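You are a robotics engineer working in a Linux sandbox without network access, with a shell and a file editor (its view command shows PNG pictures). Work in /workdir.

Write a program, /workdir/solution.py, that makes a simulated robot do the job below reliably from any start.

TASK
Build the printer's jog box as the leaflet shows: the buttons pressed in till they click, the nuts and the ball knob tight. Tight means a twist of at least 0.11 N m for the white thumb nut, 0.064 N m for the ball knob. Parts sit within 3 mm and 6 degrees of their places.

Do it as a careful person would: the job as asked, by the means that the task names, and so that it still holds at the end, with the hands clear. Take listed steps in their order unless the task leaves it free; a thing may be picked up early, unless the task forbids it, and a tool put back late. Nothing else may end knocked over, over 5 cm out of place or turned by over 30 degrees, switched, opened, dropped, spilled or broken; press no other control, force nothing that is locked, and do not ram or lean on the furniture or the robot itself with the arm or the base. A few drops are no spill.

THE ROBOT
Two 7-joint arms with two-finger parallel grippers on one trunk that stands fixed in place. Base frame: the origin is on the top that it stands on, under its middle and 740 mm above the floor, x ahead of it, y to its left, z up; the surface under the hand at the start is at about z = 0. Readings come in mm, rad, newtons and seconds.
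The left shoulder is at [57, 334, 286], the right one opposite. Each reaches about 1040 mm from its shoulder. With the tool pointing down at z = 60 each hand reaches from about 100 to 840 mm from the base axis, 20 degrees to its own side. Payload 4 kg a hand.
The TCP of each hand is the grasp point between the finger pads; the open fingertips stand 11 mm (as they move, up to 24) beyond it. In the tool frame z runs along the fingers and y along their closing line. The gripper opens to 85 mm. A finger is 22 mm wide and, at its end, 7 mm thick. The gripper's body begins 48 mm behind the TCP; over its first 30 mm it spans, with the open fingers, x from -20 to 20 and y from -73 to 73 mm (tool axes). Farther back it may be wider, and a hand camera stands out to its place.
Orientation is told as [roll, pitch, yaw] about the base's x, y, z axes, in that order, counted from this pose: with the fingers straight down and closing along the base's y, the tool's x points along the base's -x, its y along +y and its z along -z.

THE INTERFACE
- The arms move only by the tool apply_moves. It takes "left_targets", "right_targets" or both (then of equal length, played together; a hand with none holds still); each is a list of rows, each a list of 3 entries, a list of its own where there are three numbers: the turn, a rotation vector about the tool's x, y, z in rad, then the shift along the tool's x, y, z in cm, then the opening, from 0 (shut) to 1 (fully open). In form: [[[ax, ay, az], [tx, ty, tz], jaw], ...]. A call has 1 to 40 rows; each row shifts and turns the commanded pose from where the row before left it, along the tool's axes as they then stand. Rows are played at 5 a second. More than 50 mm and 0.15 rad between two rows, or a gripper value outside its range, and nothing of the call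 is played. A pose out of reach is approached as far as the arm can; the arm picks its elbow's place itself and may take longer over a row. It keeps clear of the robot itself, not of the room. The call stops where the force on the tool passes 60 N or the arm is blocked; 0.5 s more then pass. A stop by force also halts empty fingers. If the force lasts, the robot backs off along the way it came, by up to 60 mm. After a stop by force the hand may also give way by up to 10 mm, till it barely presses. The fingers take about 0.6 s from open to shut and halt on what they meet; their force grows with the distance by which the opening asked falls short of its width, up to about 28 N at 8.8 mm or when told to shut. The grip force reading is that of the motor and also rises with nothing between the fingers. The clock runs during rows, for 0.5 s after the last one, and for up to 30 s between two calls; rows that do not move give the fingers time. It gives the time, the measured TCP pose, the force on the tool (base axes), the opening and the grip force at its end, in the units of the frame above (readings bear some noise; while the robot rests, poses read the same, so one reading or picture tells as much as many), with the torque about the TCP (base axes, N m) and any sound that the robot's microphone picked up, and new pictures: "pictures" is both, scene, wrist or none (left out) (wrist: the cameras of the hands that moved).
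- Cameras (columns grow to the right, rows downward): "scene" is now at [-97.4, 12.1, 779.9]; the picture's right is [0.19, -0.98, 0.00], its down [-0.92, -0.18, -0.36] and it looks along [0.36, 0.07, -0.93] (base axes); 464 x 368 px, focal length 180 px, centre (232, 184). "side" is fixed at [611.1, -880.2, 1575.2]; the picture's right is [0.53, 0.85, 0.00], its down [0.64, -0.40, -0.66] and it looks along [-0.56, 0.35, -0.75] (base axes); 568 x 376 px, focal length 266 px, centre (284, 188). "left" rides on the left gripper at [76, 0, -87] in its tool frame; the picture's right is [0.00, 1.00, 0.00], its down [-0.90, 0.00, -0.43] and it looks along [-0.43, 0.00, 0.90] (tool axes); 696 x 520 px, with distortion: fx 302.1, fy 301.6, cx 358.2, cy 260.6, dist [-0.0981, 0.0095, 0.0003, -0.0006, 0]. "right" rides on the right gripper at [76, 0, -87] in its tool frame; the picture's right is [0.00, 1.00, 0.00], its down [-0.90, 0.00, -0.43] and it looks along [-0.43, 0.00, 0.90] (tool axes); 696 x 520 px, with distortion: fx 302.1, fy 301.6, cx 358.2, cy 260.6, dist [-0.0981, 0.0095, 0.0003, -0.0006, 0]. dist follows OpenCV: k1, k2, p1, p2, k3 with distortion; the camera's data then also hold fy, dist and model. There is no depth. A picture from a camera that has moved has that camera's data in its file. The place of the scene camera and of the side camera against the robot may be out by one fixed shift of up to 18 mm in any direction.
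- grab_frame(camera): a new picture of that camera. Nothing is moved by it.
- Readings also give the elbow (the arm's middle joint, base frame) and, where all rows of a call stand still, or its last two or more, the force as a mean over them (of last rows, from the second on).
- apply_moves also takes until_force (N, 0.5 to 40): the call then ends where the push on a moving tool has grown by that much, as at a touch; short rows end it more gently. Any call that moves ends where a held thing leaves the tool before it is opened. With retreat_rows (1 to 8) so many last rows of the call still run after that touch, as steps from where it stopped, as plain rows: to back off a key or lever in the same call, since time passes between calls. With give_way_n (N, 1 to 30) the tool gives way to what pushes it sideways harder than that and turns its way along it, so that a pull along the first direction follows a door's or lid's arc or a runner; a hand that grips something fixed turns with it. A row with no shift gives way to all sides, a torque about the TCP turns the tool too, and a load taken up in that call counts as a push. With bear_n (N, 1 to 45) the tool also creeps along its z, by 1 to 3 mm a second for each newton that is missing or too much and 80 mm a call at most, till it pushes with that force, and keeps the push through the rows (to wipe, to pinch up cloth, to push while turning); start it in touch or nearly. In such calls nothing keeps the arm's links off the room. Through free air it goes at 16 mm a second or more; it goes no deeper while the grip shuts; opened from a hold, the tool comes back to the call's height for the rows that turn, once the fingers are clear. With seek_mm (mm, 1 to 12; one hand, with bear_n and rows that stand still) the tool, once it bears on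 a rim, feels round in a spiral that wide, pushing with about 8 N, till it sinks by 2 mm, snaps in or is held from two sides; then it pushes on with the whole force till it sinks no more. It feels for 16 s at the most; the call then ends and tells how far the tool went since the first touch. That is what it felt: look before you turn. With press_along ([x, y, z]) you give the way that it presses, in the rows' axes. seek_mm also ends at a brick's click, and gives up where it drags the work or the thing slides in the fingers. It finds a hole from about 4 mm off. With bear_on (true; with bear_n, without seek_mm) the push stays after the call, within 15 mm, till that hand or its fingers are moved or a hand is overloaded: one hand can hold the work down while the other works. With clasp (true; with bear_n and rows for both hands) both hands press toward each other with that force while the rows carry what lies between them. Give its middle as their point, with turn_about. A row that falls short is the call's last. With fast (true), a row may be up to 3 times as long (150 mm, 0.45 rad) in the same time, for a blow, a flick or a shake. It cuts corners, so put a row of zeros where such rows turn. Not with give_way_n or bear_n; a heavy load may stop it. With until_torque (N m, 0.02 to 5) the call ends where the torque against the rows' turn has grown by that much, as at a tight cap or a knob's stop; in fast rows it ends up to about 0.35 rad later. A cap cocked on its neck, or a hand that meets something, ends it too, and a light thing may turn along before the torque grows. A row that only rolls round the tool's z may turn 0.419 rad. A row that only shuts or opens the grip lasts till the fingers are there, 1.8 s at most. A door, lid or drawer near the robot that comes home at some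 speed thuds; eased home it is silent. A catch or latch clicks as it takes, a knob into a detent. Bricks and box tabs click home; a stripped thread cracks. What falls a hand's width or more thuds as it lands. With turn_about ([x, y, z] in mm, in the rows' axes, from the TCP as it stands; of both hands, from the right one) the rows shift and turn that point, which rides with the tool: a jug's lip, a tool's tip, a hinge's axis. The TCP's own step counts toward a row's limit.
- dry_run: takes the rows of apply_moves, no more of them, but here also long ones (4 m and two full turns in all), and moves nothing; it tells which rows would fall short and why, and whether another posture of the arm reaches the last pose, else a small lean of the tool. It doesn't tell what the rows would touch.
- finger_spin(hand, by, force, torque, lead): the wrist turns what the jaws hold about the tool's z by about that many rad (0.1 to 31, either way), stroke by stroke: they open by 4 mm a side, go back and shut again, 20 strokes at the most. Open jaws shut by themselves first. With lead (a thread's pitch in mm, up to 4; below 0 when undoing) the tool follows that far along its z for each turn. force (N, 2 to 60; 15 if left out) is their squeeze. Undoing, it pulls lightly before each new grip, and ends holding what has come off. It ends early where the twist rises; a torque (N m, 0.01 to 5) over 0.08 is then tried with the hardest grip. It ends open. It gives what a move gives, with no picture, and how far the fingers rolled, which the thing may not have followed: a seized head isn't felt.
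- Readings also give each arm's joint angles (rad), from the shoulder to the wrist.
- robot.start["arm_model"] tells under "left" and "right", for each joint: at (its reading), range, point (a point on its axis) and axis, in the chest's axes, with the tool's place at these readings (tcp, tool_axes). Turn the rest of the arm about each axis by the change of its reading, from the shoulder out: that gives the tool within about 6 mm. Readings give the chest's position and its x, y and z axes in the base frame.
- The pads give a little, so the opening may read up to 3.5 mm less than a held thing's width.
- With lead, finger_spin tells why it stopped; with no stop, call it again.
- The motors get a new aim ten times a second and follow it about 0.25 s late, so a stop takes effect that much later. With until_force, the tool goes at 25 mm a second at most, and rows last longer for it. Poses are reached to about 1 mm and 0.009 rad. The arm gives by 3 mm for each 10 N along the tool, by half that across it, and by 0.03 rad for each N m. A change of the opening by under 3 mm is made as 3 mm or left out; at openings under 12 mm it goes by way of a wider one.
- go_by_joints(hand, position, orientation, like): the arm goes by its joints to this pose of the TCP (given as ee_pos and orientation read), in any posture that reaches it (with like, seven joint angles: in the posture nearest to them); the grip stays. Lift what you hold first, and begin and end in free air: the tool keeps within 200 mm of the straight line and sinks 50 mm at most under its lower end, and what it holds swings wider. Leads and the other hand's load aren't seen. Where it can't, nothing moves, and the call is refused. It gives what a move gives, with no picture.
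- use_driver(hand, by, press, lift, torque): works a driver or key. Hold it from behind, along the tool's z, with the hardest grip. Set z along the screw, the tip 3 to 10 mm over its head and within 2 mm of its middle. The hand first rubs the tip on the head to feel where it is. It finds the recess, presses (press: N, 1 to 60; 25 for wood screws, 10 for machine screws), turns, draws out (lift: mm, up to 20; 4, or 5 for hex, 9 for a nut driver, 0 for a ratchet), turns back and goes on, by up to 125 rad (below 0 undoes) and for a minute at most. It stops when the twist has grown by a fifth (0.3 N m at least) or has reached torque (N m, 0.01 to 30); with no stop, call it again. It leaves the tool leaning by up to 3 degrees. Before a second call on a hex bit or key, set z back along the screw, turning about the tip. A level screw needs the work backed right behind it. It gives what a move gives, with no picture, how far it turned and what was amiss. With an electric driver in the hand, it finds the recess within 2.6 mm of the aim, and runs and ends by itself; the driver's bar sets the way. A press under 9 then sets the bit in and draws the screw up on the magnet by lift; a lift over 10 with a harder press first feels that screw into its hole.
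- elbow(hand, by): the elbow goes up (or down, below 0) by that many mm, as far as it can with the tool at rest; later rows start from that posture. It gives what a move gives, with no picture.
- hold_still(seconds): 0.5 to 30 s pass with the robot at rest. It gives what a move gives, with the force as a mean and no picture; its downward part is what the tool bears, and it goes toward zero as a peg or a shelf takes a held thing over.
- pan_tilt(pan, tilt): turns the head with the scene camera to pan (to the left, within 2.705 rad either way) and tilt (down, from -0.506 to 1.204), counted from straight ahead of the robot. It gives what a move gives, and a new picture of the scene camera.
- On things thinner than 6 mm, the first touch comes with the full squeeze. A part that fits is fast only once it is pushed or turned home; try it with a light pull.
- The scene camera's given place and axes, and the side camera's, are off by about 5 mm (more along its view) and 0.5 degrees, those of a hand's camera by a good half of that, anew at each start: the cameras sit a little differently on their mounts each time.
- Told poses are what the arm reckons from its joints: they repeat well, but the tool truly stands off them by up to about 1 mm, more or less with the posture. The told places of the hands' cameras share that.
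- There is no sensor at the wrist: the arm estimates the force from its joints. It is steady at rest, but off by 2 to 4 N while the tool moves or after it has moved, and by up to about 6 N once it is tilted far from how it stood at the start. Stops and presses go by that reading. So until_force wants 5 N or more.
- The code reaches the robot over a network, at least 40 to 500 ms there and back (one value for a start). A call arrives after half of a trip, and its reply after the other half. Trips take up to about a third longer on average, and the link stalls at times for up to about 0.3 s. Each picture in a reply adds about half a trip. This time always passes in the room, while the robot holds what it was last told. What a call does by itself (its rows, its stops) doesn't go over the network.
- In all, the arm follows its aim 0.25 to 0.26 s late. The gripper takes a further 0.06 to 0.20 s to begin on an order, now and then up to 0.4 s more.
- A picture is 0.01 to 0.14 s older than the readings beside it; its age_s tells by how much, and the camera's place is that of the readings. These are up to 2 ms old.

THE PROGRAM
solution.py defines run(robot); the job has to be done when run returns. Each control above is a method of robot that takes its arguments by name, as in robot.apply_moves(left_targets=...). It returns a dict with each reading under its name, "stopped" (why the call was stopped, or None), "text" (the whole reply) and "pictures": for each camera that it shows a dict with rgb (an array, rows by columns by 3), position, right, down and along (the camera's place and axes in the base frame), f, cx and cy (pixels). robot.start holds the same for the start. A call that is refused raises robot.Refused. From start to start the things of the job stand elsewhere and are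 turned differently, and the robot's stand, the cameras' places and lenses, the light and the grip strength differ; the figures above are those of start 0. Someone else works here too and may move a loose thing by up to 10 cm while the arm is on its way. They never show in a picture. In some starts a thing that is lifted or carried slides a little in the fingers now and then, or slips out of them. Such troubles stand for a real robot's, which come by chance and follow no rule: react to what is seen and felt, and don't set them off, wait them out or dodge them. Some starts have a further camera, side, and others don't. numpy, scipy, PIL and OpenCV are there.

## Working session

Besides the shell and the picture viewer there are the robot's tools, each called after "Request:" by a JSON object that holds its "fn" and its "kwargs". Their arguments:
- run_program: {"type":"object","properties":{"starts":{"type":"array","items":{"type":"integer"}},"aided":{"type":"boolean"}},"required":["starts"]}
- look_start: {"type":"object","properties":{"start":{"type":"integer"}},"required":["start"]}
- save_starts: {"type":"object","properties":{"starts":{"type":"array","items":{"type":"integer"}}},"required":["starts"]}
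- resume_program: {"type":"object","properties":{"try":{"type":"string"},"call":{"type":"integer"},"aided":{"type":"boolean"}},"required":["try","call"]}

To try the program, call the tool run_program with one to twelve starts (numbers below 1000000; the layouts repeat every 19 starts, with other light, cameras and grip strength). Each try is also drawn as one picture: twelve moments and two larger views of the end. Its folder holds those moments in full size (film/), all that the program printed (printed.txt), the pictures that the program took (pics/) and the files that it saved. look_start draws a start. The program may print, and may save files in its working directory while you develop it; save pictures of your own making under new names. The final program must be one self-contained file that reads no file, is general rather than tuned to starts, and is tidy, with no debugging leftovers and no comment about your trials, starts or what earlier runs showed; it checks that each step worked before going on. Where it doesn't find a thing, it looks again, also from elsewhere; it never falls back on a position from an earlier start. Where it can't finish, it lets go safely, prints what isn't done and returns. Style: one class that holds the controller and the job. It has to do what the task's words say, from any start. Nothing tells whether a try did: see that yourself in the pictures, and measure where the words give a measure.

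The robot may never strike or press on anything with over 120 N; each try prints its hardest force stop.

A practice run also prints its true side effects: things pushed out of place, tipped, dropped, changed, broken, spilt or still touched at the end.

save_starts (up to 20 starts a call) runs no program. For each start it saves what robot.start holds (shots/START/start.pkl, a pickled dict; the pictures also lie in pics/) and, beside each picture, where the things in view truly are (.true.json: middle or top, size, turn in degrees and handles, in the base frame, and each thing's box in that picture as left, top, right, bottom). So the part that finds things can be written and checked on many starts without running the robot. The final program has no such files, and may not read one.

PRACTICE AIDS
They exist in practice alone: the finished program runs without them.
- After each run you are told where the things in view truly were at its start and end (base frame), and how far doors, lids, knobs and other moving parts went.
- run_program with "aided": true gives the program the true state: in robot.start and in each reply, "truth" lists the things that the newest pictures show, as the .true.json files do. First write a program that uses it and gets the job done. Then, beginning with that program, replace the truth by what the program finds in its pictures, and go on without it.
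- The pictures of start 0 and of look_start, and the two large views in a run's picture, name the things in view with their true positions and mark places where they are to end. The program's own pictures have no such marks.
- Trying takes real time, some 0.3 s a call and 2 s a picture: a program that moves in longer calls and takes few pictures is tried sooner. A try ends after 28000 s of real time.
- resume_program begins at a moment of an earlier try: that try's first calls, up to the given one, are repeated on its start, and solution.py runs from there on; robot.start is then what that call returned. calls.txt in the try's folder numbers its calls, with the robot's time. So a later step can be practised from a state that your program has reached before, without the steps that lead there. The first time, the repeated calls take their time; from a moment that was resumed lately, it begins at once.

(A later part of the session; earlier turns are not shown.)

```bash
cd /workdir && cat src/a_geometry.py src/b_parts.py
```

```text
"""Builds the printer's jog box with two arms and their hand cameras.

Lengths are in mm and angles in rad. A pose is a 4 x 4 matrix in the base frame.
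"""
import itertools
from types import SimpleNamespace as Record

import cv2
import numpy as np
from scipy.spatial.transform import Rotation, Slerp

X, Y, Z = np.eye(3)
GOLDEN = (np.sqrt(5) - 1) / 2
YAWS = np.arange(12) * np.pi / 6


# ---------------------------------------------------------------- poses

def frame(position=(0, 0, 0), axes=np.eye(3)):
    """A pose, or a stack of them."""
    pose = np.zeros(np.broadcast_shapes(np.shape(position)[:-1], np.shape(axes)[:-2]) + (4, 4))
    pose[..., :3, :3], pose[..., :3, 3], pose[..., 3, 3] = axes, position, 1
    return pose


def turn(vector):
    return Rotation.from_rotvec(vector).as_matrix()


def offset(numbers):
    """The pose for a shift and a rotation vector."""
    return frame(numbers[:3], turn(numbers[3:6]))


def turn_between(before, after):
    """Rotation vector, in base axes, from one set of axes to another."""
    return Rotation.from_matrix(after[:3, :3] @ before[:3, :3].T).as_rotvec()


def carry(pose, points):
    """Points given in the frame of a pose, or of each in a stack of poses, as they stand outside it."""
    shift = pose[:3, 3] if pose.ndim == 2 else pose[:, None, :3, 3]
    return np.asarray(points, float) @ np.swapaxes(pose[..., :3, :3], -1, -2) + shift


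def nudge(pose, shift=(0, 0, 0), spin=(0, 0, 0), pivot=(0, 0, 0)):
    """The pose shifted, and turned about a point of its own, in base axes."""
    axes = turn(spin) @ pose[..., :3, :3]
    return frame(pose[..., :3, 3] + shift + (pose[..., :3, :3] - axes) @ pivot, axes)


def invert(pose):
    return np.linalg.inv(pose)


def tilt(pose):
    return np.arccos(np.clip(pose[..., 2, 2], -1, 1))


def norm(vectors):
    return np.linalg.norm(vectors, axis=-1)


def unit(vectors):
    return vectors / np.maximum(norm(vectors), 1e-9)[..., None]


def wrap(angle, period=2 * np.pi):
    return (angle + period / 2) % period - period / 2


def heading(vector):
    return np.arctan2(vector[1], vector[0])


def angle_between(a, b):
    return np.arccos(np.clip(unit(a) @ unit(b), -1, 1))


def swing(a, b):
    """Shortest rotation vector that takes direction a to direction b."""
    axis = np.cross(a, b)
    return unit(axis if norm(axis) > 1e-9 else np.cross(a, [0.6, 0.8, 0.1])) * angle_between(a, b)


# ---------------------------------------------------------------- shapes

def loft(rings, paint, at=(0, 0, 0), drawn=True):
    """A convex solid through stacked, anticlockwise rings of points."""
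    rings = np.asarray(rings, float) + at
    ahead = np.roll(rings, -1, axis=1)
    sides = unit(np.cross(ahead[1:] - rings[:-1], rings[1:] - ahead[:-1]))
    cap = np.broadcast_to(Z, rings[:1].shape)
    faces = np.concatenate([-cap, sides, cap])
    edges = [np.concatenate([a.reshape(-1, 3), b.reshape(-1, 3)]) for a, b in (
        (rings, rings[:-1]), (ahead, rings[1:]),
        (faces[:-1], sides), (faces[1:], np.roll(sides, 1, axis=1)))]
    normals = np.concatenate([[-Z, Z], sides.reshape(-1, 3)])
    anchors = np.concatenate([[rings[0, 0], rings[-1, 0]], rings[:-1].reshape(-1, 3)])
    middles = np.broadcast_to(rings.mean(1, keepdims=True), rings.shape)
    skin, skin_ahead = (np.concatenate([middles[:1], r, middles[-1:]]) for r in (rings, ahead))
    quads = np.stack([skin[:-1], skin_ahead[:-1], skin[1:], skin_ahead[1:], faces], 2).reshape(-1, 5, 3)
    return Record(edges=np.stack(edges, 1)[:len(edges[0]) * drawn], paint=paint,
                  planes=np.c_[normals, -(normals * anchors).sum(1)], corners=rings.reshape(-1, 3),
                  triangles=np.concatenate([quads[:, [0, 1, 2, 4]], quads[:, [3, 1, 2, 4]]]))


def circle(radius, z, count=32):
    angles = np.arange(count) * 2 * np.pi / count
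    return np.c_[radius * np.cos(angles), radius * np.sin(angles), np.full(count, z)]


def oblong(half_x, half_y, z, radius=0.0):
    if not radius:
        return np.array([[half_x, half_y, z], [-half_x, half_y, z], [-half_x, -half_y, z], [half_x, -half_y, z]])
    angles = (np.arange(4)[:, None] + np.linspace(0, 1, 4)) * np.pi / 2
    arcs = radius * np.stack([np.cos(angles), np.sin(angles), 0 * angles], -1)
    return (oblong(half_x - radius, half_y - radius, z)[:, None] + arcs).reshape(-1, 3)


def lathe(profile, paint, at=(0, 0, 0), count=32):
    return loft([circle(radius, z, count) for radius, z in profile], paint, at)


def block(half_x, half_y, low, high, paint, at=(0, 0, 0), drawn=True):
    return loft([oblong(half_x, half_y, low), oblong(half_x, half_y, high)], paint, at, drawn)


def pillow(half_x, half_y, low, high, radius, paint, at=(0, 0, 0)):
    """A block with all its edges rounded."""
    steps = [(radius * (1 - np.sin(a)), radius * (1 - np.cos(a))) for a in np.linspace(0.2, np.pi / 2, 4)]
    levels = [(d, low + h) for d, h in steps] + [(d, high - h) for d, h in steps[::-1]]
    return loft([oblong(half_x - d, half_y - d, z, radius - d) for d, z in levels], paint, at)


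def mark(ring, at=(0, 0, 0), facing=Z):
    """A closed line on a flat face."""
    ring = ring + at
    normal = np.broadcast_to(facing, ring.shape)
    return np.stack([ring, np.roll(ring, -1, axis=0), normal, normal], 1)


def directions(count):
    """Unit vectors spread evenly over the sphere."""
    z, around = np.linspace(1, -1, count), np.arange(count) * GOLDEN * 2 * np.pi
    return np.c_[np.sqrt(1 - z * z) * np.cos(around), np.sqrt(1 - z * z) * np.sin(around), z]


SIGHTS = directions(80)


def scatter(solids, count):
    """Spots spread evenly over the solids, with their normals and paints, and the area of each."""
    triangles = np.concatenate([solid.triangles for solid in solids])
    paints = np.concatenate([[solid.paint] * len(solid.triangles) for solid in solids])
    corner, one, other, normal = triangles.transpose(1, 0, 2)
    area = norm(np.cross(one - corner, other - corner)) / 2
    share = (np.arange(count) + 0.5) * area.sum() / count
    which = np.searchsorted(np.cumsum(area), share)
    out = np.sqrt((np.cumsum(area)[which] - share) / area[which])[:, None]
    across = (np.arange(count) * GOLDEN % 1)[:, None]
    spots = corner[which] * (1 - out) + out * (one[which] * across + other[which] * (1 - across))
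    return spots, normal[which], paints[which], area.sum() / count


def surface(solids, count):
    """Spots on the outside of the solids, with the area that each shows from every direction."""
    spots, normals, paints, area = scatter(solids, count)
    shown = []
    for way in SIGHTS:
        enter, leave = ray_depths(solids, spots + 0.2 * normals, np.broadcast_to(way, spots.shape))
        shown.append(~((enter < leave) & (leave > 0)).any(0))
    used = (np.array(shown) & (SIGHTS @ normals.T > 0)).any(0)
    return Record(spots=spots[used], normals=normals[used], paints=paints[used],
                  shown=np.array(shown)[:, used] * area)


def shape(solids, marks=(), spots=600):
    """Edges are stored as rows of: start, end, and the normals of the two faces that meet there."""
    edges = np.concatenate([solid.edges for solid in solids] + list(marks))
    bend = (edges[:, 2] * edges[:, 3]).sum(1)
    painted = np.arange(len(edges)) >= len(edges) - sum(map(len, marks))
    corners = np.concatenate([solid.corners for solid in solids])
    middle = (corners.min(0) + corners.max(0)) / 2
    return Record(solids=solids, edges=edges, sharp=(bend < 0.75) | painted, corners=corners,
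                  middle=middle, radius=norm(corners - middle).max(), skin=surface(solids, spots))


def ray_depths(solids, starts, ways, inset=0.0):
    """For each solid and ray, where the ray enters and leaves it; it misses if it leaves first."""
    enter, leave = [], []
    for solid in solids:
        height = starts @ solid.planes[:, :3].T + solid.planes[:, 3] + inset
        slope = ways @ solid.planes[:, :3].T
        cross = -height / np.where(abs(slope) < 1e-9, 1e-9, slope)
        enter.append(np.where(slope < -1e-9, cross, -np.inf).max(1))
        leave.append(np.where(slope >= -1e-9, cross, np.inf).min(1))
    return np.array(enter), np.array(leave)


# ---------------------------------------------------------------- the kit
# Each thing's origin is the middle of its underside. The case and the panel are long along y.

BOARD_TOP, REST_TOP = 8.0, 20.0
CASE_FLOOR, RIB_TOP, CASE_RIM, PANEL_TOP, STUD_TOP = 4.0, 12.0, 46.0, 51.0, 57.0
BAYS = {'radio': (-64, 24, 13), 'battery': (-8, 23, 17), 'joystick': (60, 21, 21)}
STUDS = [(51, -96), (-51, 96)]
HOLES = [('white button', -34, 0), ('green button', -34, -41), ('yellow button', -34, -82),
         ('black button', 14, -41), ('black button', 14, -82), ('stop button', 14, 2)]


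def case_solids():
    solids = [block(64, 109, 0, CASE_FLOOR - 0.1, 'white', drawn=False)]
    for side in (-1, 1):
        solids += [pillow(1.51, 104, 0, CASE_RIM, 1.5, 'white', (side * 63.5, 0, 0)),
                   pillow(59, 1.51, 0, CASE_RIM, 1.5, 'white', (0, side * 108.5, 0))]
        for y, half_x, half_y in BAYS.values():
            solids.append(block(half_x + 3.7, 1.5, CASE_FLOOR, RIB_TOP, 'white', (0, y + side * (half_y + 2.2), 0)))
            solids += [block(1.5, (half_y - 8.3) / 2, CASE_FLOOR, RIB_TOP, 'white',
                             (side * (half_x + 2.2), y + end * (half_y + 9.7) / 2, 0)) for end in (-1, 1)]
    solids += [lathe([(8, CASE_FLOOR), (8, CASE_RIM)], 'white', (x, y, 0), 20) for x, y in STUDS]
    return solids + stud_solids()


def stud_solids():
    return [lathe([(3, CASE_RIM), (3, STUD_TOP - 1), (2, STUD_TOP)], 'metal', (x, y, 0), 12) for x, y in STUDS]


def panel_shape():
    holes = [(x, y, 12.3) for _, x, y in HOLES] + [(x, y, 3.3) for x, y in STUDS] + [(0, BAYS['joystick'][0], 10)]
    return shape([block(65, 110, 0, 5, 'blue'), block(7.2, 29, 5, 25, 'blue', (57, 0, 0))],
                 [mark(circle(radius, 5), (x, y, 0)) for x, y, radius in holes])


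def joystick_shape():
    tabs = [block(2 + 5 * abs(y), 2 + 5 * abs(x), 28, 29, 'cyan', (18.5 * x, 18.5 * y, 0))
            for x, y in ((1, 0), (-1, 0), (0, 1), (0, -1))]
    return shape([block(21, 21, 0, 28, 'black'), lathe([(16, 28), (16, 34)], 'black'),
                  lathe([(4.5, 34), (4.5, 72)], 'metal', count=16),
                  lathe([(3, 72), (3, 78)], 'metal', count=16)] + tabs)


def battery_shape():
    return shape([pillow(23, 8.5, 0, 17, 5, 'teal', (0, side * 8.5, 0)) for side in (-1, 1)]
                 + [block(7, 17.05, -0.05, 17.05, 'white', drawn=False)])


def radio_shape():
    return shape([block(24, 13, 0, 9, 'black'), block(24.03, 13.03, 8, 9.05, 'red', drawn=False),
                  block(10, 8.75, 9, 13, 'metal')]
                 + [lathe([(2.9, 9), (2.9, 14.5)], 'blue', (side * 17, 0, 0), 12) for side in (-1, 1)])


def nut_shape():
    return shape([lathe([(7, 0), (10.5, 2.6)], 'white'), lathe([(11.6, 2.6), (11.6, 13.6)], 'white'),
                  loft([circle(6, 13), circle(6, 14.2)], 'brass', drawn=False)],
                 [mark(circle(6, 14.2)), mark(circle(3.3, 13.6)), mark(circle(3.3, 0), facing=-Z)])


def ball_shape():
    return shape([lathe([(16.8 * np.cos(a), 14.5 + 16.8 * np.sin(a)) for a in np.linspace(-1.04, 1.45, 16)], 'orange')])


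def collar_shape():
    return shape([lathe([(16, 0), (16, 8), (8, 12)], 'black')], [mark(circle(5, 12))])


def button_shape(paint):
    return shape([lathe([(11.6, 0), (11.6, 18.5)], paint), lathe([(14, 18.5), (14, 23.3)], paint),
                  lathe([(10, 23.3), (10, 27), (5, 28.5)], paint)])


def stop_shape():
    return shape([lathe([(11.6, 0), (11.6, 29)], 'black'), lathe([(14, 18.5), (14, 23.3)], 'yellow'),
                  lathe([(15.4, 29), (15.4, 37.5), (8, 40.5)], 'red')])


def board_shape():
    """The parts board, with the two rests for the panel and its peg."""
    rests = [block(47, 4, BOARD_TOP, REST_TOP, 'white', (67, y, 0), drawn=False) for y in (175, 325)]
    peg = loft([circle(4, BOARD_TOP, 8), circle(4, REST_TOP, 8)], 'white', (43, -320, 0), drawn=False)
    return shape([block(145, 370, 0, BOARD_TOP, 'board'), peg] + rests, spots=1500)


def leaflet_shape():
    """The easel: a sheet that leans back from its foot, which is the origin."""
    rings = [oblong(half, 210, z) + (185 - half) * X for half, z in ((92.5, 0), (0.5, 265))]
    return shape([loft(rings, 'print')], spots=1500)


def kit_shapes():
    shapes = {'board': board_shape(), 'leaflet': leaflet_shape(),
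              'case': shape(case_solids(), spots=1200), 'panel': panel_shape(), 'joystick': joystick_shape(),
              'battery': battery_shape(), 'radio': radio_shape(), 'nut': nut_shape(), 'ball': ball_shape(),
              'collar': collar_shape(), 'stop button': stop_shape()}
    shapes.update({paint + ' button': button_shape(paint) for paint in ('white', 'green', 'yellow', 'black')})
    return shapes


# ---------------------------------------------------------------- the hand

OPEN = 85.0
EYE = np.array([76.0, 0, -87])


def fingertip(width):
    """How far the fingertips stand beyond the TCP at an opening."""
    return np.interp(width, [12, 25, 40, 55, 70, 85], [24.3, 24, 22.4, 20, 15.9, 10.8])


def finger_solids(width):
    tip, gap = fingertip(width), width / 2
    sections = [(19.5, 6, 64 + width / 16, -80), (19.5, gap + 1, gap + 32, tip - 58), (15, gap + 1, gap + 30, tip - 46),
                (11, gap, gap + 14, tip - 36), (11, gap, gap + 7, tip)]
    solids = [block(37, 43, -140, -64, 'black')]
    for side in (-1, 1):
        rings = [oblong(half, (outer - inner) / 2, z) + side * (outer + inner) / 2 * Y
                 for half, inner, outer, z in sections]
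        solids += [loft(pair, 'black') for pair in zip(rings, rings[1:])]
    return solids


def hand_probes(*widths):
    """Points all over the hand at these openings, in the tool frame, with a margin round its bulk."""
    bulk = [block(64, 50, -176, -66, 'black', (41, 0, 0)), block(20, 46, -116, -74, 'black', (-40, 0, 0)),
            lathe([(52, -360), (52, -140)], 'white', count=12)]
    fingers = [finger_solids(width) for width in widths]
    return np.concatenate([scatter(bulk, 700)[0]] + [scatter(solids, 700)[0] for solids in fingers]
                          + [solid.corners for solid in sum(fingers, bulk)])
```

```bash
cd /workdir && cat src/c_fitting.py src/d_finding.py
```

```text
# ---------------------------------------------------------------- pictures

# Chroma (two numbers), its spread along and across that hue, log brightness and its spread.
PAINTS = {
    'board': (-0.023, -0.031, 0.006, 0.004, 0.0, 0.24), 'wood': (0.051, 0.105, 0.016, 0.007, -0.08, 0.25),
    'mat': (-0.142, -0.033, 0.018, 0.010, -0.37, 0.2), 'white': (0.001, 0.002, 0.010, 0.005, 0.08, 0.3),
    'black': (-0.003, -0.004, 0.025, 0.016, -0.85, 0.28), 'dark': (0.01, 0.01, 0.08, 0.06, -1.2, 0.22),
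    'blue': (-0.082, -0.206, 0.06, 0.014, -0.15, 0.25),
    'teal': (-0.16, -0.09, 0.05, 0.016, -0.2, 0.35), 'green': (-0.2, 0.032, 0.07, 0.016, -0.4, 0.35),
    'yellow': (0.042, 0.25, 0.08, 0.013, -0.25, 0.35), 'orange': (0.2, 0.27, 0.07, 0.03, -0.33, 0.25),
    'red': (0.3, 0.16, 0.11, 0.022, -0.38, 0.3)}
GROUNDS = ('board', 'wood', 'mat', 'blue')
LOOKS_LIKE = {'metal': ('white', 'black'), 'brass': ('wood', 'yellow'), 'cyan': ('teal',), 'print': ('white', 'blue')}
TONES = np.array([[0.3, 0.5, 0.2], [1, -1, 0], [0.5, 0.5, -1]], np.float32)


def paint_odds(colours):
    """Likelihood of each paint for white-balanced colours."""
    red, green, blue = np.moveaxis(colours.astype(np.float32), -1, 0)
    total = red + green + blue + 60
    first, second, light = (red - green) / total, ((red + green) / 2 - blue) / total, np.log(total / 450)
    grain, odds = (1.5 / total) ** 2, []
    for a, b, along, across, mean, spread in PAINTS.values():
        cos, sin = (float(value) for value in unit(np.array([a, b])))
        along, across = along ** 2 + grain, across ** 2 + grain
        miss = (((first - a) * cos + (second - b) * sin) ** 2 / along
                + ((second - b) * cos - (first - a) * sin) ** 2 / across)
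        bright = np.exp(-0.5 * np.minimum(((light - mean) / spread) ** 2, 25))
        odds.append((1 + miss / 5) ** -3.5 * bright / (np.sqrt(along * across) * spread))
    return np.array(odds)


def white_balance(views):
    """Channel gains under which a camera's pictures show the known paints best."""
    colours = np.concatenate([cv2.blur(view.rgb, (3, 3))[::9, ::9][view.clear[::9, ::9] > 0] for view in views])
    colours = colours[::max(1, len(colours) // 2500)]
    gains = np.full(3, 150 / np.percentile(colours.mean(1), 75))
    for step in (0.02, 0.004):
        steps = np.exp(np.arange(-9, 10) * step)
        trials = [gains * [a, 1, b] / np.cbrt(a * b) for a in steps for b in steps]
        gains = max(trials, key=lambda trial: np.log(paint_odds(colours * trial).sum(0) + 30).sum())
    return gains.astype(np.float32)


def make_view(picture, hand, tool, width):
    axes = np.c_[picture['right'], picture['down'], picture['along']]
    told = frame(picture['position'], Rotation.from_matrix(axes).as_matrix())
    rgb = np.asarray(picture['rgb'], np.uint8)
    view = Record(hand=hand, tool=tool, width=width, told=told, pose=told, blockers=[], shares=None,
                  focal=np.array([picture['f'], picture.get('fy', picture['f'])]),
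                  centre=np.array([picture['cx'], picture['cy']]), dist=np.array(picture.get('dist', np.zeros(5))),
                  rgb=rgb, clear=np.zeros(rgb.shape[:2], np.float32))
    view.clear[4:-4, 4:-4] = 1
    hide(view, finger_solids(width), tool, 10)
    return view


def adjust(view, mount, gains):
    """Applies what is known of the camera's mount and colour cast."""
    view.pose = view.told @ offset(mount)
    colours = cv2.GaussianBlur(view.rgb * gains, (0, 0), 0.7)
    view.tones = colours @ TONES.T
    odds = paint_odds(colours)
    view.shares = dict(zip(PAINTS, (255 * odds / (odds.sum(0) + 1)).astype(np.uint8)))
    view.shares['black'] += view.shares.pop('dark')
    view.clear[4:-4, 4:-4] = 1
    hide(view, finger_solids(view.width), view.tool, 2)


def changed(view, **fields):
    return Record(**{**vars(view), **fields})


def hide(view, solids, pose, margin):
    """Takes what these solids cover out of the part of the picture that is used."""
    for solid in solids:
        corners = carry(pose, solid.corners)
        corners = corners[(corners - view.pose[:3, 3]) @ view.pose[:3, 2] > 0]
        if len(corners) > 2:
            outline = cv2.convexHull(np.round(project(view, corners)).astype(np.int32))
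            cv2.fillConvexPoly(view.clear, outline, 0)
            cv2.polylines(view.clear, [outline], True, 0, 2 * margin)


def project(view, points):
    local = (points - view.pose[:3, 3]) @ view.pose[:3, :3]
    depth = np.maximum(local[..., 2], np.hypot(local[..., 0], local[..., 1]) / 2.2 + 1e-6)
    x, y = local[..., 0] / depth, local[..., 1] / depth
    k1, k2, p1, p2, k3 = view.dist
    r = x * x + y * y
    radial = 1 + r * (k1 + r * (k2 + r * k3))
    bent = np.stack([x * radial + 2 * p1 * x * y + p2 * (r + 2 * x * x),
                     y * radial + p1 * (r + 2 * y * y) + 2 * p2 * x * y], -1)
    return bent * view.focal + view.centre


def sample(image, pixels):
    """Values of an image at any array of pixel places; 0 outside it."""
    flat = pixels.reshape(-1, 2).astype(np.float32)
    grid = np.concatenate([flat, np.zeros((256 - len(flat) % 256, 2), np.float32)]).reshape(-1, 256, 2)
    values = cv2.remap(image, grid, None, cv2.INTER_LINEAR)
    return values.reshape(-1, *image.shape[2:])[:len(flat)].reshape(pixels.shape[:-1] + image.shape[2:])


# ---------------------------------------------------------------- fitting shapes to edges

def edge_points(body, which, part):
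    start, end = body.edges[which, 0], body.edges[which, 1]
    return start + (end - start) * part[:, None]


def blocked(body, pose, points, eye):
    """Which points a body hides from the eye."""
    points, eye = carry(invert(pose), points), carry(invert(pose), eye)
    ways = unit(eye - points)
    near = norm(np.cross(body.middle - points, ways)) < body.radius
    enter, leave = ray_depths(body.solids, points[near], ways[near], inset=0.1)
    near[near] = ((enter < leave) & (leave > 1.5)).any(0)
    return near


def contour(body, pose, view, most=260):
    """Points on the edges of a body that show in a view, with their outward normals in the picture."""
    eye = carry(invert(pose), view.pose[:3, 3])
    start, end, one, other = body.edges.transpose(1, 0, 2)
    sight = eye - start
    front = (one * sight).sum(1) > 0, (other * sight).sum(1) > 0
    shown = (front[0] != front[1]) | (body.sharp & front[0])
    length = shown * norm(np.cross(end - start, unit(sight))) / norm(sight) * view.focal[0]
    total = np.cumsum(length)
    stops = np.arange(0.7, total[-1], max(1.5, total[-1] / most))
    which = np.searchsorted(total, stops)
    part = 1 - (total[which] - stops) / length[which]
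    local = edge_points(body, which, part)
    sight = unit(eye - local)
    outward = unit(np.cross((end - start)[which], sight))
    outward *= np.where((outward * (one + other)[which]).sum(1) < 0, -1, 1)[:, None]
    enter, leave = ray_depths(body.solids, local, sight, inset=0.1)
    seen = ~((enter < leave) & (leave > 0)).any(0)
    enter, leave = ray_depths(body.solids, local + 0.5 * outward, sight)
    outer = ~(enter < leave).any(0)
    first, second = (normals[which] @ pose[2, :3] for normals in (one, other))
    both = (front[0] & front[1])[which]
    outward = np.where(both[:, None], unit(np.cross(sight, (end - start)[which])), outward)
    brighter = np.where(both, (first - second) * np.sign(((one - other)[which] * outward).sum(1)),
                        1 - np.where(front[0][which], first, second))
    points = carry(pose, local)
    pixels = project(view, points)
    tangent = unit(project(view, carry(pose, local + 0.1 * unit(end - start)[which])) - pixels)
    normal = tangent[:, ::-1] * [1, -1]
    aside = project(view, carry(pose, local + outward)) - pixels
    normal *= np.where((normal * aside).sum(1) < 0, -1, 1)[:, None]
    seen &= sample(view.clear, pixels) > 0.99
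    for blocker, blocker_pose in view.blockers:
        if blocker is not body:
            seen &= ~blocked(blocker, blocker_pose, points, view.pose[:3, 3])
    return Record(points=local[seen], pixels=pixels[seen], normal=normal[seen], outer=outer[seen],
                  brighter=(np.round(brighter) * ~outer)[seen], paints=set(body.skin.paints) & set(view.shares))


def nearest_edges(view, line, reach):
    """Offset to the likeliest edge along each normal, and a weight for it."""
    steps = np.arange(-reach - 1.5, reach + 1.6, 0.5)
    places = line.pixels[:, None] + steps[:, None] * line.normal[:, None]
    tangent = line.normal[:, None, ::-1] * [1, -1]
    colour = sum(sample(view.tones, places + side * tangent) for side in (-1.2, 0, 1.2)) / 3
    strength = norm(colour[:, 2:] - colour[:, :-2]) / (colour[..., 0].mean(1, keepdims=True) + 40)
    left, middle, right, steps = strength[:, :-2], strength[:, 1:-1], strength[:, 2:], steps[2:-2]
    merit = (middle >= left) * (middle > right) * np.minimum(middle, 0.08 + 0.2 * middle)
    if len(line.paints) == 1:
        merit *= np.where(line.brighter[:, None] * (colour[:, 3:-1, 0] - colour[:, 1:-3, 0]) < 0, 0.2, 1)
    if line.paints:
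        paint = sum(sample(view.shares[name], places) / 255 for name in line.paints)
        merit *= np.where(line.outer[:, None], np.clip(0.3 + 2 * (paint[:, :-4] - paint[:, 4:]), 0.1, 1), 1)
    merit *= np.exp(-0.5 * (steps / (0.6 * reach)) ** 2) * (sample(view.clear, places[:, 2:-2]) > 0.5)
    best = np.arange(len(merit)), merit.argmax(1)
    left, middle, right = left[best], middle[best], right[best]
    miss = steps[best[1]] + 0.25 * (right - left) / np.maximum(2 * middle - left - right, 1e-6)
    weight = (merit[best] > 0) * middle ** 2 / (middle ** 2 + 0.04 ** 2)
    return np.where(weight > 0, miss, 0), weight


def fit(scene, spread, reaches, start=None, most=260):
    """Finds the numbers for which the edges of scene(numbers) lie on those in the pictures.

    scene gives a list of (body, pose, view); spread is how far each number may be from zero.
    """
    spread = np.maximum(spread, 1e-5)
    numbers = np.zeros(len(spread)) if start is None else np.array(start, float)
    for reach in reaches:
        items = scene(numbers)
        lines = [contour(*item, most) for item in items]
        found = [nearest_edges(item[2], line, reach) for item, line in zip(items, lines)]
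        miss, weight = (np.concatenate(column) for column in zip(*found))
        weight *= np.concatenate([np.where(line.outer, 1.0, 0.6) for line in lines])
        slopes = []
        for step in np.diag(spread * 1e-3):
            moved = [project(view, carry(pose, line.points)) - line.pixels
                     for (_, pose, view), line in zip(scene(numbers + step), lines)]
            slopes.append(np.concatenate([(m * line.normal).sum(1) for m, line in zip(moved, lines)]) * 1e3)
        slopes, change = np.array(slopes).T, np.zeros(len(spread))
        for _ in range(5):
            trust = 0.5 * weight / (1 + ((miss - slopes @ change) / (0.3 * reach)) ** 2) ** 2
            change = np.linalg.solve(slopes.T * trust @ slopes + np.eye(len(spread)),
                                     slopes.T @ (trust * miss) - numbers / spread)
        numbers += change * spread
    return numbers


def refine(body, pose, views, spread, reaches=(4, 3, 2, 2)):
    """The pose fitted to the edges in the views; spread tells how far it may shift and turn."""
    def moved(numbers):
        return nudge(pose, numbers[:3], numbers[3:], body.middle)

    return moved(fit(lambda numbers: [(body, moved(numbers), view) for view in views], spread, reaches))


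def edge_support(body, pose, views):
    """Share of a body's edges that the pictures bear out."""
    hits, count = 0.0, 20.0
    for view in views:
        line = contour(body, pose, view)
        miss, weight = nearest_edges(view, line, 2)
        worth = np.where(line.outer, 1.0, 0.5)
        hits, count = hits + (worth * weight * np.exp(-0.5 * (miss / 0.8) ** 2)).sum(), count + worth.sum()
    return hits / count


# ---------------------------------------------------------------- finding shapes by their paints

def evidence(body, view):
    """For each paint of a body, how far each pixel speaks for it (1) or against it (-1)."""
    paints, index = np.unique(body.skin.paints, return_inverse=True)
    layers = []
    for paint in paints:
        worth = {name: -0.15 for name in view.shares}
        worth.update({name: 0.3 for name in paints if name in worth})
        worth.update({name: -0.3 if paint == 'metal' else -1 for name in GROUNDS})
        worth.update({name: 1 for name in LOOKS_LIKE.get(paint, [paint])})
        layers.append(sum(view.shares[name] * np.float32(value / 255) for name, value in worth.items()))
    glint = view.shares['white'] * np.float32(('white' not in paints) / 255)
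    return Record(view=view, layers=np.array(layers + [glint]) * view.clear, index=index)


def overlap(body, poses, proof):
    """For each pose: the area in pixels on which the picture agrees with the body, and the area in view."""
    skin, view = body.skin, proof.view
    axes, origins = poses[:, :3, :3], poses[:, :3, 3]
    sight = view.pose[:3, 3] - origins - axes @ body.middle
    eyes = unit(np.einsum('hji,hj->hi', axes, sight))
    area = np.maximum(eyes @ skin.normals.T, 0) * skin.shown[(eyes @ SIGHTS.T).argmax(1)]
    area *= (view.focal[0] / norm(sight))[:, None] ** 2
    pixels = project(view, skin.spots @ axes.transpose(0, 2, 1) + origins[:, None])
    columns, rows = np.moveaxis(np.clip(pixels + 0.5, 0, np.array(view.clear.shape[::-1]) - 1).astype(int), -1, 0)
    mirrors = unit(unit(sight) + Z)
    shiny = np.einsum('hji,hj->hi', axes, mirrors) @ skin.normals.T > 0.9
    agreement = proof.layers[proof.index, rows, columns] + 0.8 * shiny * proof.layers[-1, rows, columns]
    return (area * agreement).sum(1), (area * view.clear[rows, columns]).sum(1)


def climb(body, poses, views, spread, rounds, batch, ground=None):
    """Moves poses at random, and on the ground if there is one, toward a better overlap; gives the best."""
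    proofs, chance = [evidence(body, view) for view in views], np.random.default_rng(0)
    scales = [norm(view.pose[:3, 3] - carry(poses[0], body.middle)) / view.focal[0] for view in views]

    def merit(trials):
        return sum(overlap(body, trials, proof)[0] * scale for proof, scale in zip(proofs, scales))

    poses = np.array(poses)
    merits = merit(poses)
    for number in range(rounds):
        best = np.argsort(-merits)[:max(6, batch >> (number + 1))]
        poses, merits, tries = poses[best], merits[best], batch // len(best)
        steps = chance.normal(size=(len(best) * tries, 6)) * spread * 0.72 ** number
        steps *= chance.random(steps.shape) < 0.7
        trials = nudge(np.repeat(poses, tries, axis=0), steps[:, :3], steps[:, 3:], body.middle)
        if ground is not None:
            trials = dropped(body, trials, ground)
        found = merit(trials).reshape(len(best), tries)
        better = found.max(1) > merits
        poses[better] = trials.reshape(len(best), tries, 4, 4)[np.arange(len(best)), found.argmax(1)][better]
        merits = np.maximum(merits, found.max(1))
    return poses[merits.argmax()]


def likeness(body, pose, views):
    """How well both the paints and the edges in the views bear a pose out, from 0 to 1."""
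    agreed, shown = sum(np.concatenate(overlap(body, pose[None], evidence(body, view))) for view in views)
    return max(agreed, 0) / (shown + 100) * edge_support(body, pose, views)


def blobs(views, paint, radius, heights):
    """Places on a map of heights where the views show a patch of a paint with about this radius, best first."""
    step = 3.0
    grid = np.stack(np.meshgrid(np.arange(-60, 720, step), np.arange(-660, 660, step), [0], indexing='ij'), -1)[:, :, 0]
    grid[..., 2] = heights[cells(grid)]
    total, count = 0, 0.3
    for view in views:
        pixels = project(view, grid)
        seen = sample(view.clear, pixels)
        share = sample(view.shares[paint], pixels) * seen / 255
        inner, outer, inner_seen, outer_seen = (cv2.GaussianBlur(image, (0, 0), size * radius / step)
                                                for image in (share, seen) for size in (0.55, 1.7))
        weight = np.maximum(2 * inner_seen - 1, 0) * unit(view.pose[:3, 3] - grid)[..., 2] ** 2
        total = total + weight * (inner / (inner_seen + 1e-3) - 1.5 * outer / (outer_seen + 1e-3))
        count = count + weight
    response = (total / count).astype(np.float32)
    peaks = (response >= cv2.dilate(response, np.ones((9, 9)))) & (response > 0.04)
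    return grid[peaks][np.argsort(-response[peaks])], -np.sort(-response[peaks])


def views_of(place, views, most=4):
    """The nearest views that show a place and what is round it."""
    ring = place + 15 * np.array([X, Y, -X, -Y])
    showing = [view for view in views if sample(view.clear, project(view, ring)).min() > 0.5]
    return sorted(showing, key=lambda view: norm(view.pose[:3, 3] - place))[:most]


def centred(body, axes, places):
    """Poses of a body, turned so, with its middle at these places."""
    return frame(places - axes @ body.middle, axes)


def hover(body, poses, ground):
    """How far a body in these poses is clear of the ground."""
    spots = carry(poses, body.skin.spots)
    return (spots[..., 2] - ground[cells(spots)]).min(-1)


def dropped(body, poses, ground):
    return nudge(poses, -hover(body, poses, ground)[..., None] * Z)


def find_flat(body, views, height, xs, ys, yaws=(0,)):
    """Pose of a large thing that stands level at a known height."""
    guesses = [frame((x, y, height), turn(yaw * Z)) for x in xs for y in ys for yaw in yaws]
    pose = climb(body, guesses, views, [15, 15, 0, 0, 0, 0.1], rounds=8, batch=96)
    return refine(body, pose, views, [8, 8, 0, 0, 0, 0.04], (10, 6, 4, 3))


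def recognise(body, place, axes, views, ground, give):
    """Pose of a small part that rests near a place with about one of these sets of axes; its tilt may give so much."""
    guesses = dropped(body, centred(body, axes, place), ground)
    pose = climb(body, guesses, views, [5, 5, 0, give, give, 0.2], rounds=7, batch=48, ground=ground)
    return refine(body, pose, views, [2, 2, 1, give, give, 0.15])


def tipped(angles, yaws=YAWS, spins=(0,)):
    """Axes that are turned about their own z, then tipped toward each yaw."""
    return Rotation.from_euler('ZYZ', list(itertools.product(yaws, angles, spins))).as_matrix()


def study(body, how, place, ground, views):
    """Pose and likeness of a small part in close views; it is taken for upright unless they speak against it."""
    low, high = (change(ground, np.ones((3, 3), np.uint8)) for change in (cv2.erode, cv2.dilate))
    upright = recognise(body, place, tipped([0]), views, low, 0)
    trials = [(upright, 1.15)]
    if how.lying:
        spins = YAWS[:6] if how.length else (0,)
        for yaws in YAWS.reshape(6, 2):
            trials.append((recognise(body, place, tipped([0.2, 0.45, 0.75], yaws, spins), views, low, 0.12), 1))
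            trials.append((recognise(body, place, tipped([how.lying], yaws, how.spins[:2]), views, low, 0.01), 1))
        trials.append((recognise(body, place, tipped([np.pi]), views, low, 0), 0.8))
        trials.append((recognise(body, place, tipped([1.2, 1.6, 2]), views, low, 0.15), 0.9))
    scores = [likeness(body, pose, views) * trust * (hover(body, pose, low) > -3.5) * (hover(body, pose, high) < 3.5)
              for pose, trust in trials]
    study.info = np.round([scores[0],max(scores[1:-2:2]+[0]),max(scores[2:-2:2]+[0])]+scores[-2:],2).tolist()
    pose = trials[np.argmax(scores)][0]
    if 0 < tilt(pose) < 0.09 and how.lying:
        pose = refine(body, nudge(pose, spin=swing(pose[:3, 2], Z), pivot=body.middle), views, [2, 2, 1, 0, 0, 0.1])
    return pose, max(scores)
```

```bash
cd /workdir && cat dev/build.py dev/hook.py dev/lg.sh dev/replay.py dev/vis.py dev/h1.py dev/h2.py dev/h3.py
```

```text
"""build.py final | build.py key=value ... (dev build); state=path embeds a step state"""
import sys,glob,base64,zlib,pickle
src=''.join(open(f).read() for f in sorted(glob.glob('/workdir/src/[a-z]_*.py')))
if sys.argv[1:]!=['final']:
    O={}
    for a in sys.argv[1:]:
        k,v=a.split('=')
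        if k=='state':
            b=open(v,'rb').read(); print('resume at call',pickle.loads(b)['n']); v=base64.b64encode(zlib.compress(b)).decode()
        elif v.lstrip('-').isdigit(): v=int(v)
        O[k]=v
    src+='\nOPTS=%r\n'%O+open('/workdir/dev/hook.py').read()
compile(src,'solution.py','exec'); open('/workdir/solution.py','w').write(src); print(len(src.splitlines()),'lines')


# ================================================================ DEV HOOKS
import pickle, time, traceback, base64, zlib, os
NAMES={'ball knob':'ball','battery block':'battery','black push button':'black button','dust collar':'collar','green push button':'green button','jog box case':'case','joystick unit':'joystick','radio module':'radio','stop button':'stop button','white push button':'white button','white thumb nut':'nut','yellow push button':'yellow button','button panel':'panel','jog box leaflet':'leaflet','jog box parts board':'board'}
LOG=open('log.txt','w')
def r1(a,n=1): return np.round(np.asarray(a,float),n).tolist()
def slim(t):
    return t and {k:v for k,v in vars(t).items() if k not in('body','views')}
class Dev(JogBoxBuilder):
    def __init__(s,robot):
        s.n=OPTS.get('n0',0); s.truth={}; s.depth=0; s.t0=time.time(); s.last_truth=[]
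        super().__init__(robot)
    def say(s,*a):
        print('%4d %6.1f %4.0f %s '%(s.n,s.readings['t'],time.time()-s.t0,s.hand[0])+' '*s.depth+' '.join(str(x) for x in a),file=LOG,flush=True)
    def state(s):
        return dict(hand=s.hand,opening=dict(s.opening),mounts=dict(s.mounts),gains=dict(s.gains),blanks=list(s.blanks),n=s.n,
            board=slim(s.board),leaflet=slim(s.leaflet),case=slim(s.case),loose=[slim(t) for t in s.loose],fitted=[slim(t) for t in s.fitted],
            held=next((i for i,t in enumerate(s.loose) if t is s.held),None),readings={k:v for k,v in s.readings.items() if k not in('pictures','arm_model')})
    def restore(s,d):
        mk=lambda t:t and Record(body=s.shapes[t['kind']],**t)
        for k in('hand','opening','mounts','gains','blanks','n'): setattr(s,k,d[k])
        for k in('board','leaflet','case'): setattr(s,k,mk(d[k]))
        s.loose=[mk(t) for t in d['loose']]; s.fitted=[mk(t) for t in d['fitted']]; s.held=None if d['held'] is None else s.loose[d['held']]
        s.readings=d['readings']
    def call(s,control,**k):
        s.n+=1
        r=super().call(control,**k)
        if r.get('truth'): s.last_truth=r['truth']
        if control=='dry_run' and 'short' in r['text']: s.say('DRY',r['text'][:200].replace('\n',' | '))
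        if control=='finger_spin': s.say('spin',{a:b for a,b in r.items() if not a.startswith(('left','right','chest','head','text','pictures','truth'))},r[s.hand+'_ee_pos'],r[s.hand+'_orientation'])
        if control=='apply_moves':
            o={a:b for a,b in k.items() if 'targets' not in a}
            ex=[l for l in r['text'].split('\n') if l.startswith(('heard','the '))]
            if o or r['stopped'] or ex or OPTS.get('verbose'): s.say('mv',len(k[s.hand+'_targets']),o,r[s.hand+'_ee_pos'],r[s.hand+'_orientation'],'F',r[s.hand+'_ft_force'],'w',r[s.hand+'_grip_width'],(r['stopped'] or '')[:75],*ex)
        return r
    def look(s):
        v=super().look(); v.n=s.n
        pickle.dump(dict(n=s.n,hand=v.hand,tool=v.tool,width=v.width,truth=s.last_truth,state=s.state()),open('v%04d.pkl'%s.n,'wb'))
        return v
    def true(s,t,pose=None):
        pose=t.pose if pose is None else pose
        c=carry(pose,t.body.middle); me='%s %s tilt %.0f yaw %.1f low %.1f'%(t.kind,r1(c),np.degrees(tilt(pose)),np.degrees(heading(pose[:3,0])),carry(pose,t.body.corners)[:,2].min())
        T=[x for x in s.last_truth if NAMES.get(x['name'])==t.kind]
        if not T: return me
        x=min(T,key=lambda x:norm(c[:2]-x['centre'][:2]))
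        return me+' | TRUE d%s tilt %s yaw %s z%s'%(r1(c-x['centre']),x.get('tilt'),x['yaw']+90,x['foot_top_z'])
    def settle(s,goal,points=np.zeros((1,3))):
        n=s.n; super().settle(goal,points); s.say('settle',s.n-n,r1(carry(s.tool(),points)-carry(goal,points),2))
    def take_stock(s):
        super().take_stock()
        for h in SIDES: s.say('mount',h,r1(s.mounts[h][:3],2),r1(s.mounts[h][3:]*1e3))
    def list_parts(s,views):
        super().list_parts(views)
        for t in s.things(): s.say(' list',s.true(t))
    def examine(s,part):
        ok=super().examine(part); s.say('examined',ok,s.true(part),'like %.2f'%likeness(part.body,part.pose,part.views) if hasattr(part,'views') else ''); return ok
    def grasp(s,part,grip):
        s.say('grasp lean %.0f'%np.degrees(lean(part.pose@grip)),'rel %.0f'%np.degrees(lean(grip)),'open',s.opening[s.hand],'q',s.readings[s.hand+'_joint angles'],'pred %.2f'%posture(s.hand,s.tool())[0])
        try: super().grasp(part,grip)
        finally: s.say('grasped',s.true(part),'w',s.width())
    def sight_case(s,**k):
        g=s.held and invert(s.held.grip); c0=s.case.pose
        c=super().sight_case(**k)
        s.say('case',r1(c[:3,3],2),'moved',r1((c-c0)[:2,3],2),s.true(s.case).split('yaw',1)[1])
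        if s.held: s.say('held',s.true(s.held,s.held_pose()),'slid',r1((invert(s.held.grip)-g)[:3,3],2),r1(turn_between(g,invert(s.held.grip))*1e3,0))
        return c
    def press(s,part):
        r=super().press(part); s.say('press',part.kind,r1(r[0]),r[1]); return r
    def screw(s,part):
        super().screw(part)
    def do_step(s,kind,x,y):
        pickle.dump(s.state(),open('step%02d.pkl'%len(s.fitted),'wb'))
        s.say('==== STEP',len(s.fitted),kind)
        super().do_step(kind,x,y)
    def let_go(s):
        s.say('SETBACK',traceback.format_exc().strip().split('\n')[-1]); super().let_go()
    def stand_up(s,part):
        s.say('stand_up',part.kind); super().stand_up(part)

def run(robot):
    d=Dev(robot)
    try:
        if 'state' in OPTS: d.restore(pickle.loads(zlib.decompress(base64.b64decode(OPTS['state']))))
        else: d.take_stock()
        if OPTS.get('mode')=='tidy':
            for part in list(d.loose):
                try:
                    if d.examine(part) and part.kind!='panel' and (tilt(part.pose)>1e-3 or min(norm((part.pose[:3,3]-shoulder(h))[:2]) for h in SIDES)<150):
                        d.stand_up(part); d.examine(part)
                except RuntimeError as e: print(part.kind,e); d.let_go()
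        else:
            for step in STEPS[len(d.fitted):OPTS.get('until',99)]: d.do_step(*step)
        d.park()
    except Exception:
        d.say(traceback.format_exc()); print(traceback.format_exc()[-600:])
    d.say('END')
#!/bin/bash
# lg.sh run from to : compact log
awk -v a=${2:-0} -v b=${3:-99999} '$1+0>=a && $1+0<=b' /workdir/runs/$1/log.txt | grep -v " list " | sed -E "s/^ *([0-9]+) +[0-9.]+ +[0-9]+ /\1 /; s/stopped in row ([0-9]+) \((left|right) hand\): the force on the tool changed.*[a-z] ?(heard.*)?$/STOP\1 \3/; s/\{'until_force': ([0-9]+)\}/uf\1/; s/, /,/g; s/ low [0-9.-]+//; s/ q \[[^]]*\] pred.*//" | cut -c1-${W:-170}
from vis import *
import json
from PIL import Image
S=kit_shapes()
def rec(run,n): return pickle.load(open(f'/workdir/runs/{run}/v{n:04d}.pkl','rb'))
def numbers(run): return [int(f[-8:-4]) for f in sorted(glob.glob(f'/workdir/runs/{run}/v*.pkl'))]
def final(run): return rec(run,numbers(run)[-1])['state']
def view(run,n,mount=None):
    d=rec(run,n); base=sorted([f[:-5] for f in glob.glob(f'/workdir/runs/{run}/pics/*.json') if '/000_' not in f and '.true' not in f],key=lambda f:int(os.path.basename(f).split('_')[0]))[numbers(run).index(n)-len(numbers(run))]
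    p=json.load(open(base+'.json')); p['rgb']=np.array(Image.open(base+'.png').convert('RGB'))
    v=make_view(p,d['hand'],d['tool'],d['width']); st=final(run)
    adjust(v,st['mounts'][v.hand] if mount is None else mount,st['gains'][v.hand]); v.truth=d['truth']; v.state=d['state']; v.n=n
    return v
def job(state):
    J=JogBoxBuilder.__new__(JogBoxBuilder); J.shapes=S
    mk=lambda t:t and Record(body=S[t['kind']],**t)
    for k in('hand','opening','mounts','gains','blanks','readings'): setattr(J,k,state[k])
    for k in('board','leaflet','case'): setattr(J,k,mk(state[k]))
    J.loose=[mk(t) for t in state['loose']]; J.fitted=[mk(t) for t in state['fitted']]; J.held=None if state['held'] is None else J.loose[state['held']]
    return J
def truth(v,kind): return [t for t in v.truth if N.get(t['name'])==kind]
def crop(v,P,size=300,pad=1.4):
    P=project(v,P); c=(P.min(0)+P.max(0))/2; k=size/((P.max(0)-P.min(0)).max()*pad)
    return cv2.warpAffine(v.rgb,np.array([[-k,0,size/2+k*c[0]],[0,-k,size/2+k*c[1]]]),(size,size),flags=cv2.INTER_CUBIC)
def pair(body,pose,v,size=300): return [crop(v,carry(pose,body.corners),size),draw([(body,pose,v)],size,1.4)]
import sys,pickle,os,glob,time
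sys.path.insert(0,os.path.dirname(__file__))
from mont import *
for _f in sorted(glob.glob('/workdir/src/[a-f]_*.py')): exec(compile(open(_f).read(),_f,'exec'))
N={'ball knob':'ball','battery block':'battery','black push button':'black button','dust collar':'collar','green push button':'green button','jog box case':'case','joystick unit':'joystick','radio module':'radio','stop button':'stop button','white push button':'white button','white thumb nut':'nut','yellow push button':'yellow button','button panel':'panel','jog box leaflet':'leaflet','jog box parts board':'board'}
def tpose(t): return frame([*t['centre'][:2],t['foot_top_z'][0]],turn([0,0,np.radians(t['yaw']+90)]))
def raw(f):
    d=pickle.load(open(f,'rb')); v=make_view(d,d.get('hand'),frame(*d['tool']),d['width']); v.rgb=d['rgb']; v.truth=d.get('truth'); return v
def load_views(fs,mount=np.zeros(6),gains=None):
    vs=[raw(f) for f in fs]
    if gains is None: gains=white_balance(vs)
    for v in vs: adjust(v,mount,gains); v.gains=gains
    return vs
def mounted(v,m):
    w=changed(v,pose=v.told@frame(m[:3],turn(m[3:6])))
    if len(m)>6: w.focal=v.focal*(1+m[6])
    return w
def draw(items,size=450,pad=1.25,v=None):
    v=v or items[0][2]; lines=[contour(*it,most=500) for it in items]
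    P=np.concatenate([project(v,carry(it[1],it[0].corners)) for it in items]); c=(P.min(0)+P.max(0))/2; r=(P.max(0)-P.min(0)).max()/2*pad
    k=size/(2*r); M=np.array([[-k,0,size/2+k*c[0]],[0,-k,size/2+k*c[1]]])
    im=cv2.warpAffine(v.rgb if hasattr(v,'rgb') else v.smooth.astype(np.uint8),M,(size,size),flags=cv2.INTER_CUBIC)
    for l in lines:
        for p,o in zip(l.pixels,l.outer):
            q=M@[*p,1]; cv2.circle(im,(int(q[0]*16),int(q[1]*16)),12,(255,0,255) if o else (0,255,0),-1,cv2.LINE_AA,4)
    return im
def resid(it,reach=2):
    l=contour(*it); o,w=nearest_edges(it[2],l,reach); g=w>0.5
    return len(o),round(g.mean(),2),round(float(np.median(abs(o[g]))),2)
PC=dict(board=(110,130,150),wood=(150,120,80),mat=(30,90,70),white=(255,255,255),black=(0,0,0),blue=(0,0,255),teal=(0,220,220),green=(0,255,0),yellow=(255,255,0),orange=(255,128,0),red=(255,0,0))
def paintmap(v):
    rest=1-sum(s/255 for s in v.shares.values())
    im=sum((s/255)[...,None]*np.array(PC[k]) for k,s in v.shares.items())+rest[...,None]*[255,0,255]
    return (im*v.clear[...,None]+(1-v.clear[...,None])*60).astype(np.uint8)[::-1,::-1]
def ortho(v,c,z,hx,hy,res=0.25,grid=10):
    Xs,Ys=np.meshgrid(np.arange(hx,-hx-1e-6,-res),np.arange(hy,-hy-1e-6,-res),indexing='ij')
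    uv=project(v,np.stack([Xs+c[0],Ys+c[1],Xs*0+z],-1)).astype(np.float32)
    im=cv2.remap(v.rgb,uv[...,0],uv[...,1],cv2.INTER_CUBIC)
    if grid:
        for x in range(-int(hx//grid)*grid,int(hx)+1,grid):
            for y in range(-int(hy//grid)*grid,int(hy)+1,grid):
                cv2.circle(im,(int((hy-y)/res),int((hx-x)/res)),2 if x and y else 3,(255,0,0) if x and y else (0,0,255),-1)
    return im
from replay import *
def sight(run,n,**k):
    v=view(run,n); J=job(v.state); J.look=lambda: v; got={}
    import builtins
    f=globals()['fit']
    def spy(scene,*a,**kw):
        x=f(scene,*a,**kw); got['items']=scene(x); got['x']=x; return x
    G=JogBoxBuilder.sight_case.__globals__; G['fit']=spy
    try: c=J.sight_case(**k)
    except RuntimeError as e: c=None; print(e)
    finally: G['fit']=f
    return J,v,c,got
def around(items,v,pose,half,size=480):
    P=project(v,carry(pose,np.array([[half,half,0],[-half,half,0],[half,-half,0],[-half,-half,0]]))); c=P.mean(0); k=size/(P.max(0)-P.min(0)).max()
    M=np.array([[-k,0,size/2+k*c[0]],[0,-k,size/2+k*c[1]]]); im=cv2.warpAffine((255*(v.rgb/255)**0.75).astype(np.uint8),M,(size,size),flags=cv2.INTER_CUBIC); raw=im.copy()
    for i,it in enumerate(items):
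        l=contour(*it,most=1500 if i==0 else 300)
        for p in l.pixels:
            q=M@[*p,1]
            if abs(q).max()<2000: cv2.circle(im,(int(q[0]*16),int(q[1]*16)),12,(0,255,0) if i==0 else (255,0,255),-1,cv2.LINE_AA,4)
    return np.hstack([raw,im])
if __name__=='__main__':
    rows=[]
    for a in sys.argv[1:]:
        run,n=a.split(':'); J,v,c,got=sight(run,int(n)); it=got['items']; print(a,np.round(got['x']*([1]*3+[1e3]*3+[1]*5+[1e3]*3)[:len(got['x'])],2))
        rows.append(around(it,v,it[-1][1],35 if J.held.kind!='panel' else 110))
    cv2.imwrite('/tmp/a.png',np.vstack(rows)[...,::-1])
"""per-edge residuals of the part models over all upright close views"""
from g4 import *
def cases2():
    out=cases()
    for run in sorted(os.path.basename(r) for r in glob.glob('/workdir/runs/01*')):
        ns=numbers(run)
        for h in SIDES: M[run,h]=None
        for l in open(f'/workdir/runs/{run}/log.txt'):
            m=re.match(r'\s*(\d+) .* examined True ([a-z ]+) \[([^\]]*)\]',l)
            if m: n=int(m[1]); i=ns.index(n); out.append((run,tuple(ns[i-1:i+1]),m[2],np.array(eval(m[3]))))
    return out
def prep(c):
    r=load(c)
    if not r or r[2]['tilt']>0: return None
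    J,part,t,vs=r; b=S[c[2]]; p=tpose(t)
    if c[2]=='panel': p=frame(p[:3,3])
    p=refine(b,p,vs,[2,2,0.0,0,0,0.05]); free=refine(b,p,vs,[2,2,2,0,0,0.05])
    rows=[]
    for v in vs:
        l=contour(b,p,v,600); miss,w=nearest_edges(v,l,3)
        for q,px,nm,mi,ww,o in zip(l.points,l.pixels,l.normal,miss,w,l.outer):
            if ww<0.5: continue
            if KINDS[c[2]].length:
                ks=[k for k in (0,1) if np.isclose(abs(q[k]),abs(b.corners[:,k]),atol=1e-3).any()]
                if len(ks)!=1: continue
                k=ks[0]; d=np.eye(3)[k]*np.sign(q[k]); key=('xy'[k],round(abs(q[k]),1),round(q[2],1))
            else:
                d=unit(q*[1,1,0]); zs=np.unique(b.corners[:,2].round(1)); r=norm(q[:2])
                key=('r',round(r*2+0.1)/2,round(q[2],1) if np.isclose(q[2],zs,atol=0.06).any() else 'side')
            rows.append((key,[(project(v,carry(p,(q+e)[None]))[0]-px)@nm for e in (d,Z)]+[mi]))
    return (free-p)[2,3],rows
if __name__=='__main__':
  cs=cases2()
  for kind in sys.argv[1:]:
    rs=[r for r in Pool(2).map(prep,[c for c in cs if c[2].endswith(kind) and (kind!='button' or c[2][:4]!='stop')][:24]) if r]; res={}
    print(kind,len(rs),'free dz %.2f +- %.2f'%(np.mean([r[0] for r in rs]),np.std([r[0] for r in rs])))
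    for _,rows in rs:
        for k,r in rows: res.setdefault(k,[]).append(r)
    for k,r in sorted(res.items(),key=str):
        r=np.array(r)
        if len(r)<60: continue
        wt=np.ones(len(r))
        for _ in range(6):
            H=r[:,:2].T*wt@r[:,:2]+3*np.eye(2); x=np.linalg.solve(H,r[:,:2].T@(wt*r[:,2])); e=r[:,2]-r[:,:2]@x; wt=1/(1+(e/0.8)**2)**2
        print('  ',*k,'n',len(r),'dout,dz',np.round(x,2),'mad %.2f'%np.median(abs(e)),'corr %.2f'%(H[0,1]/np.sqrt(H[0,0]*H[1,1])))
from h1 import *
rows=[]
for a in sys.argv[1:]:
    run,n=a.split(':'); J,v,c,got=sight(run,int(n)); it=got['items']; T=v.tool; p=it[-1][1]
    front=frame(p[:3,3]+T[:3,0]*max(abs(carry(frame(axes=invert(T)[:3,:3]@p[:3,:3]),J.held.body.corners)[:,0])))
    rows.append(around(it,v,front,16,400))
cv2.imwrite('/tmp/a.png',np.vstack([np.hstack(rows[i:i+2]) for i in range(0,len(rows),2)])[...,::-1])
```

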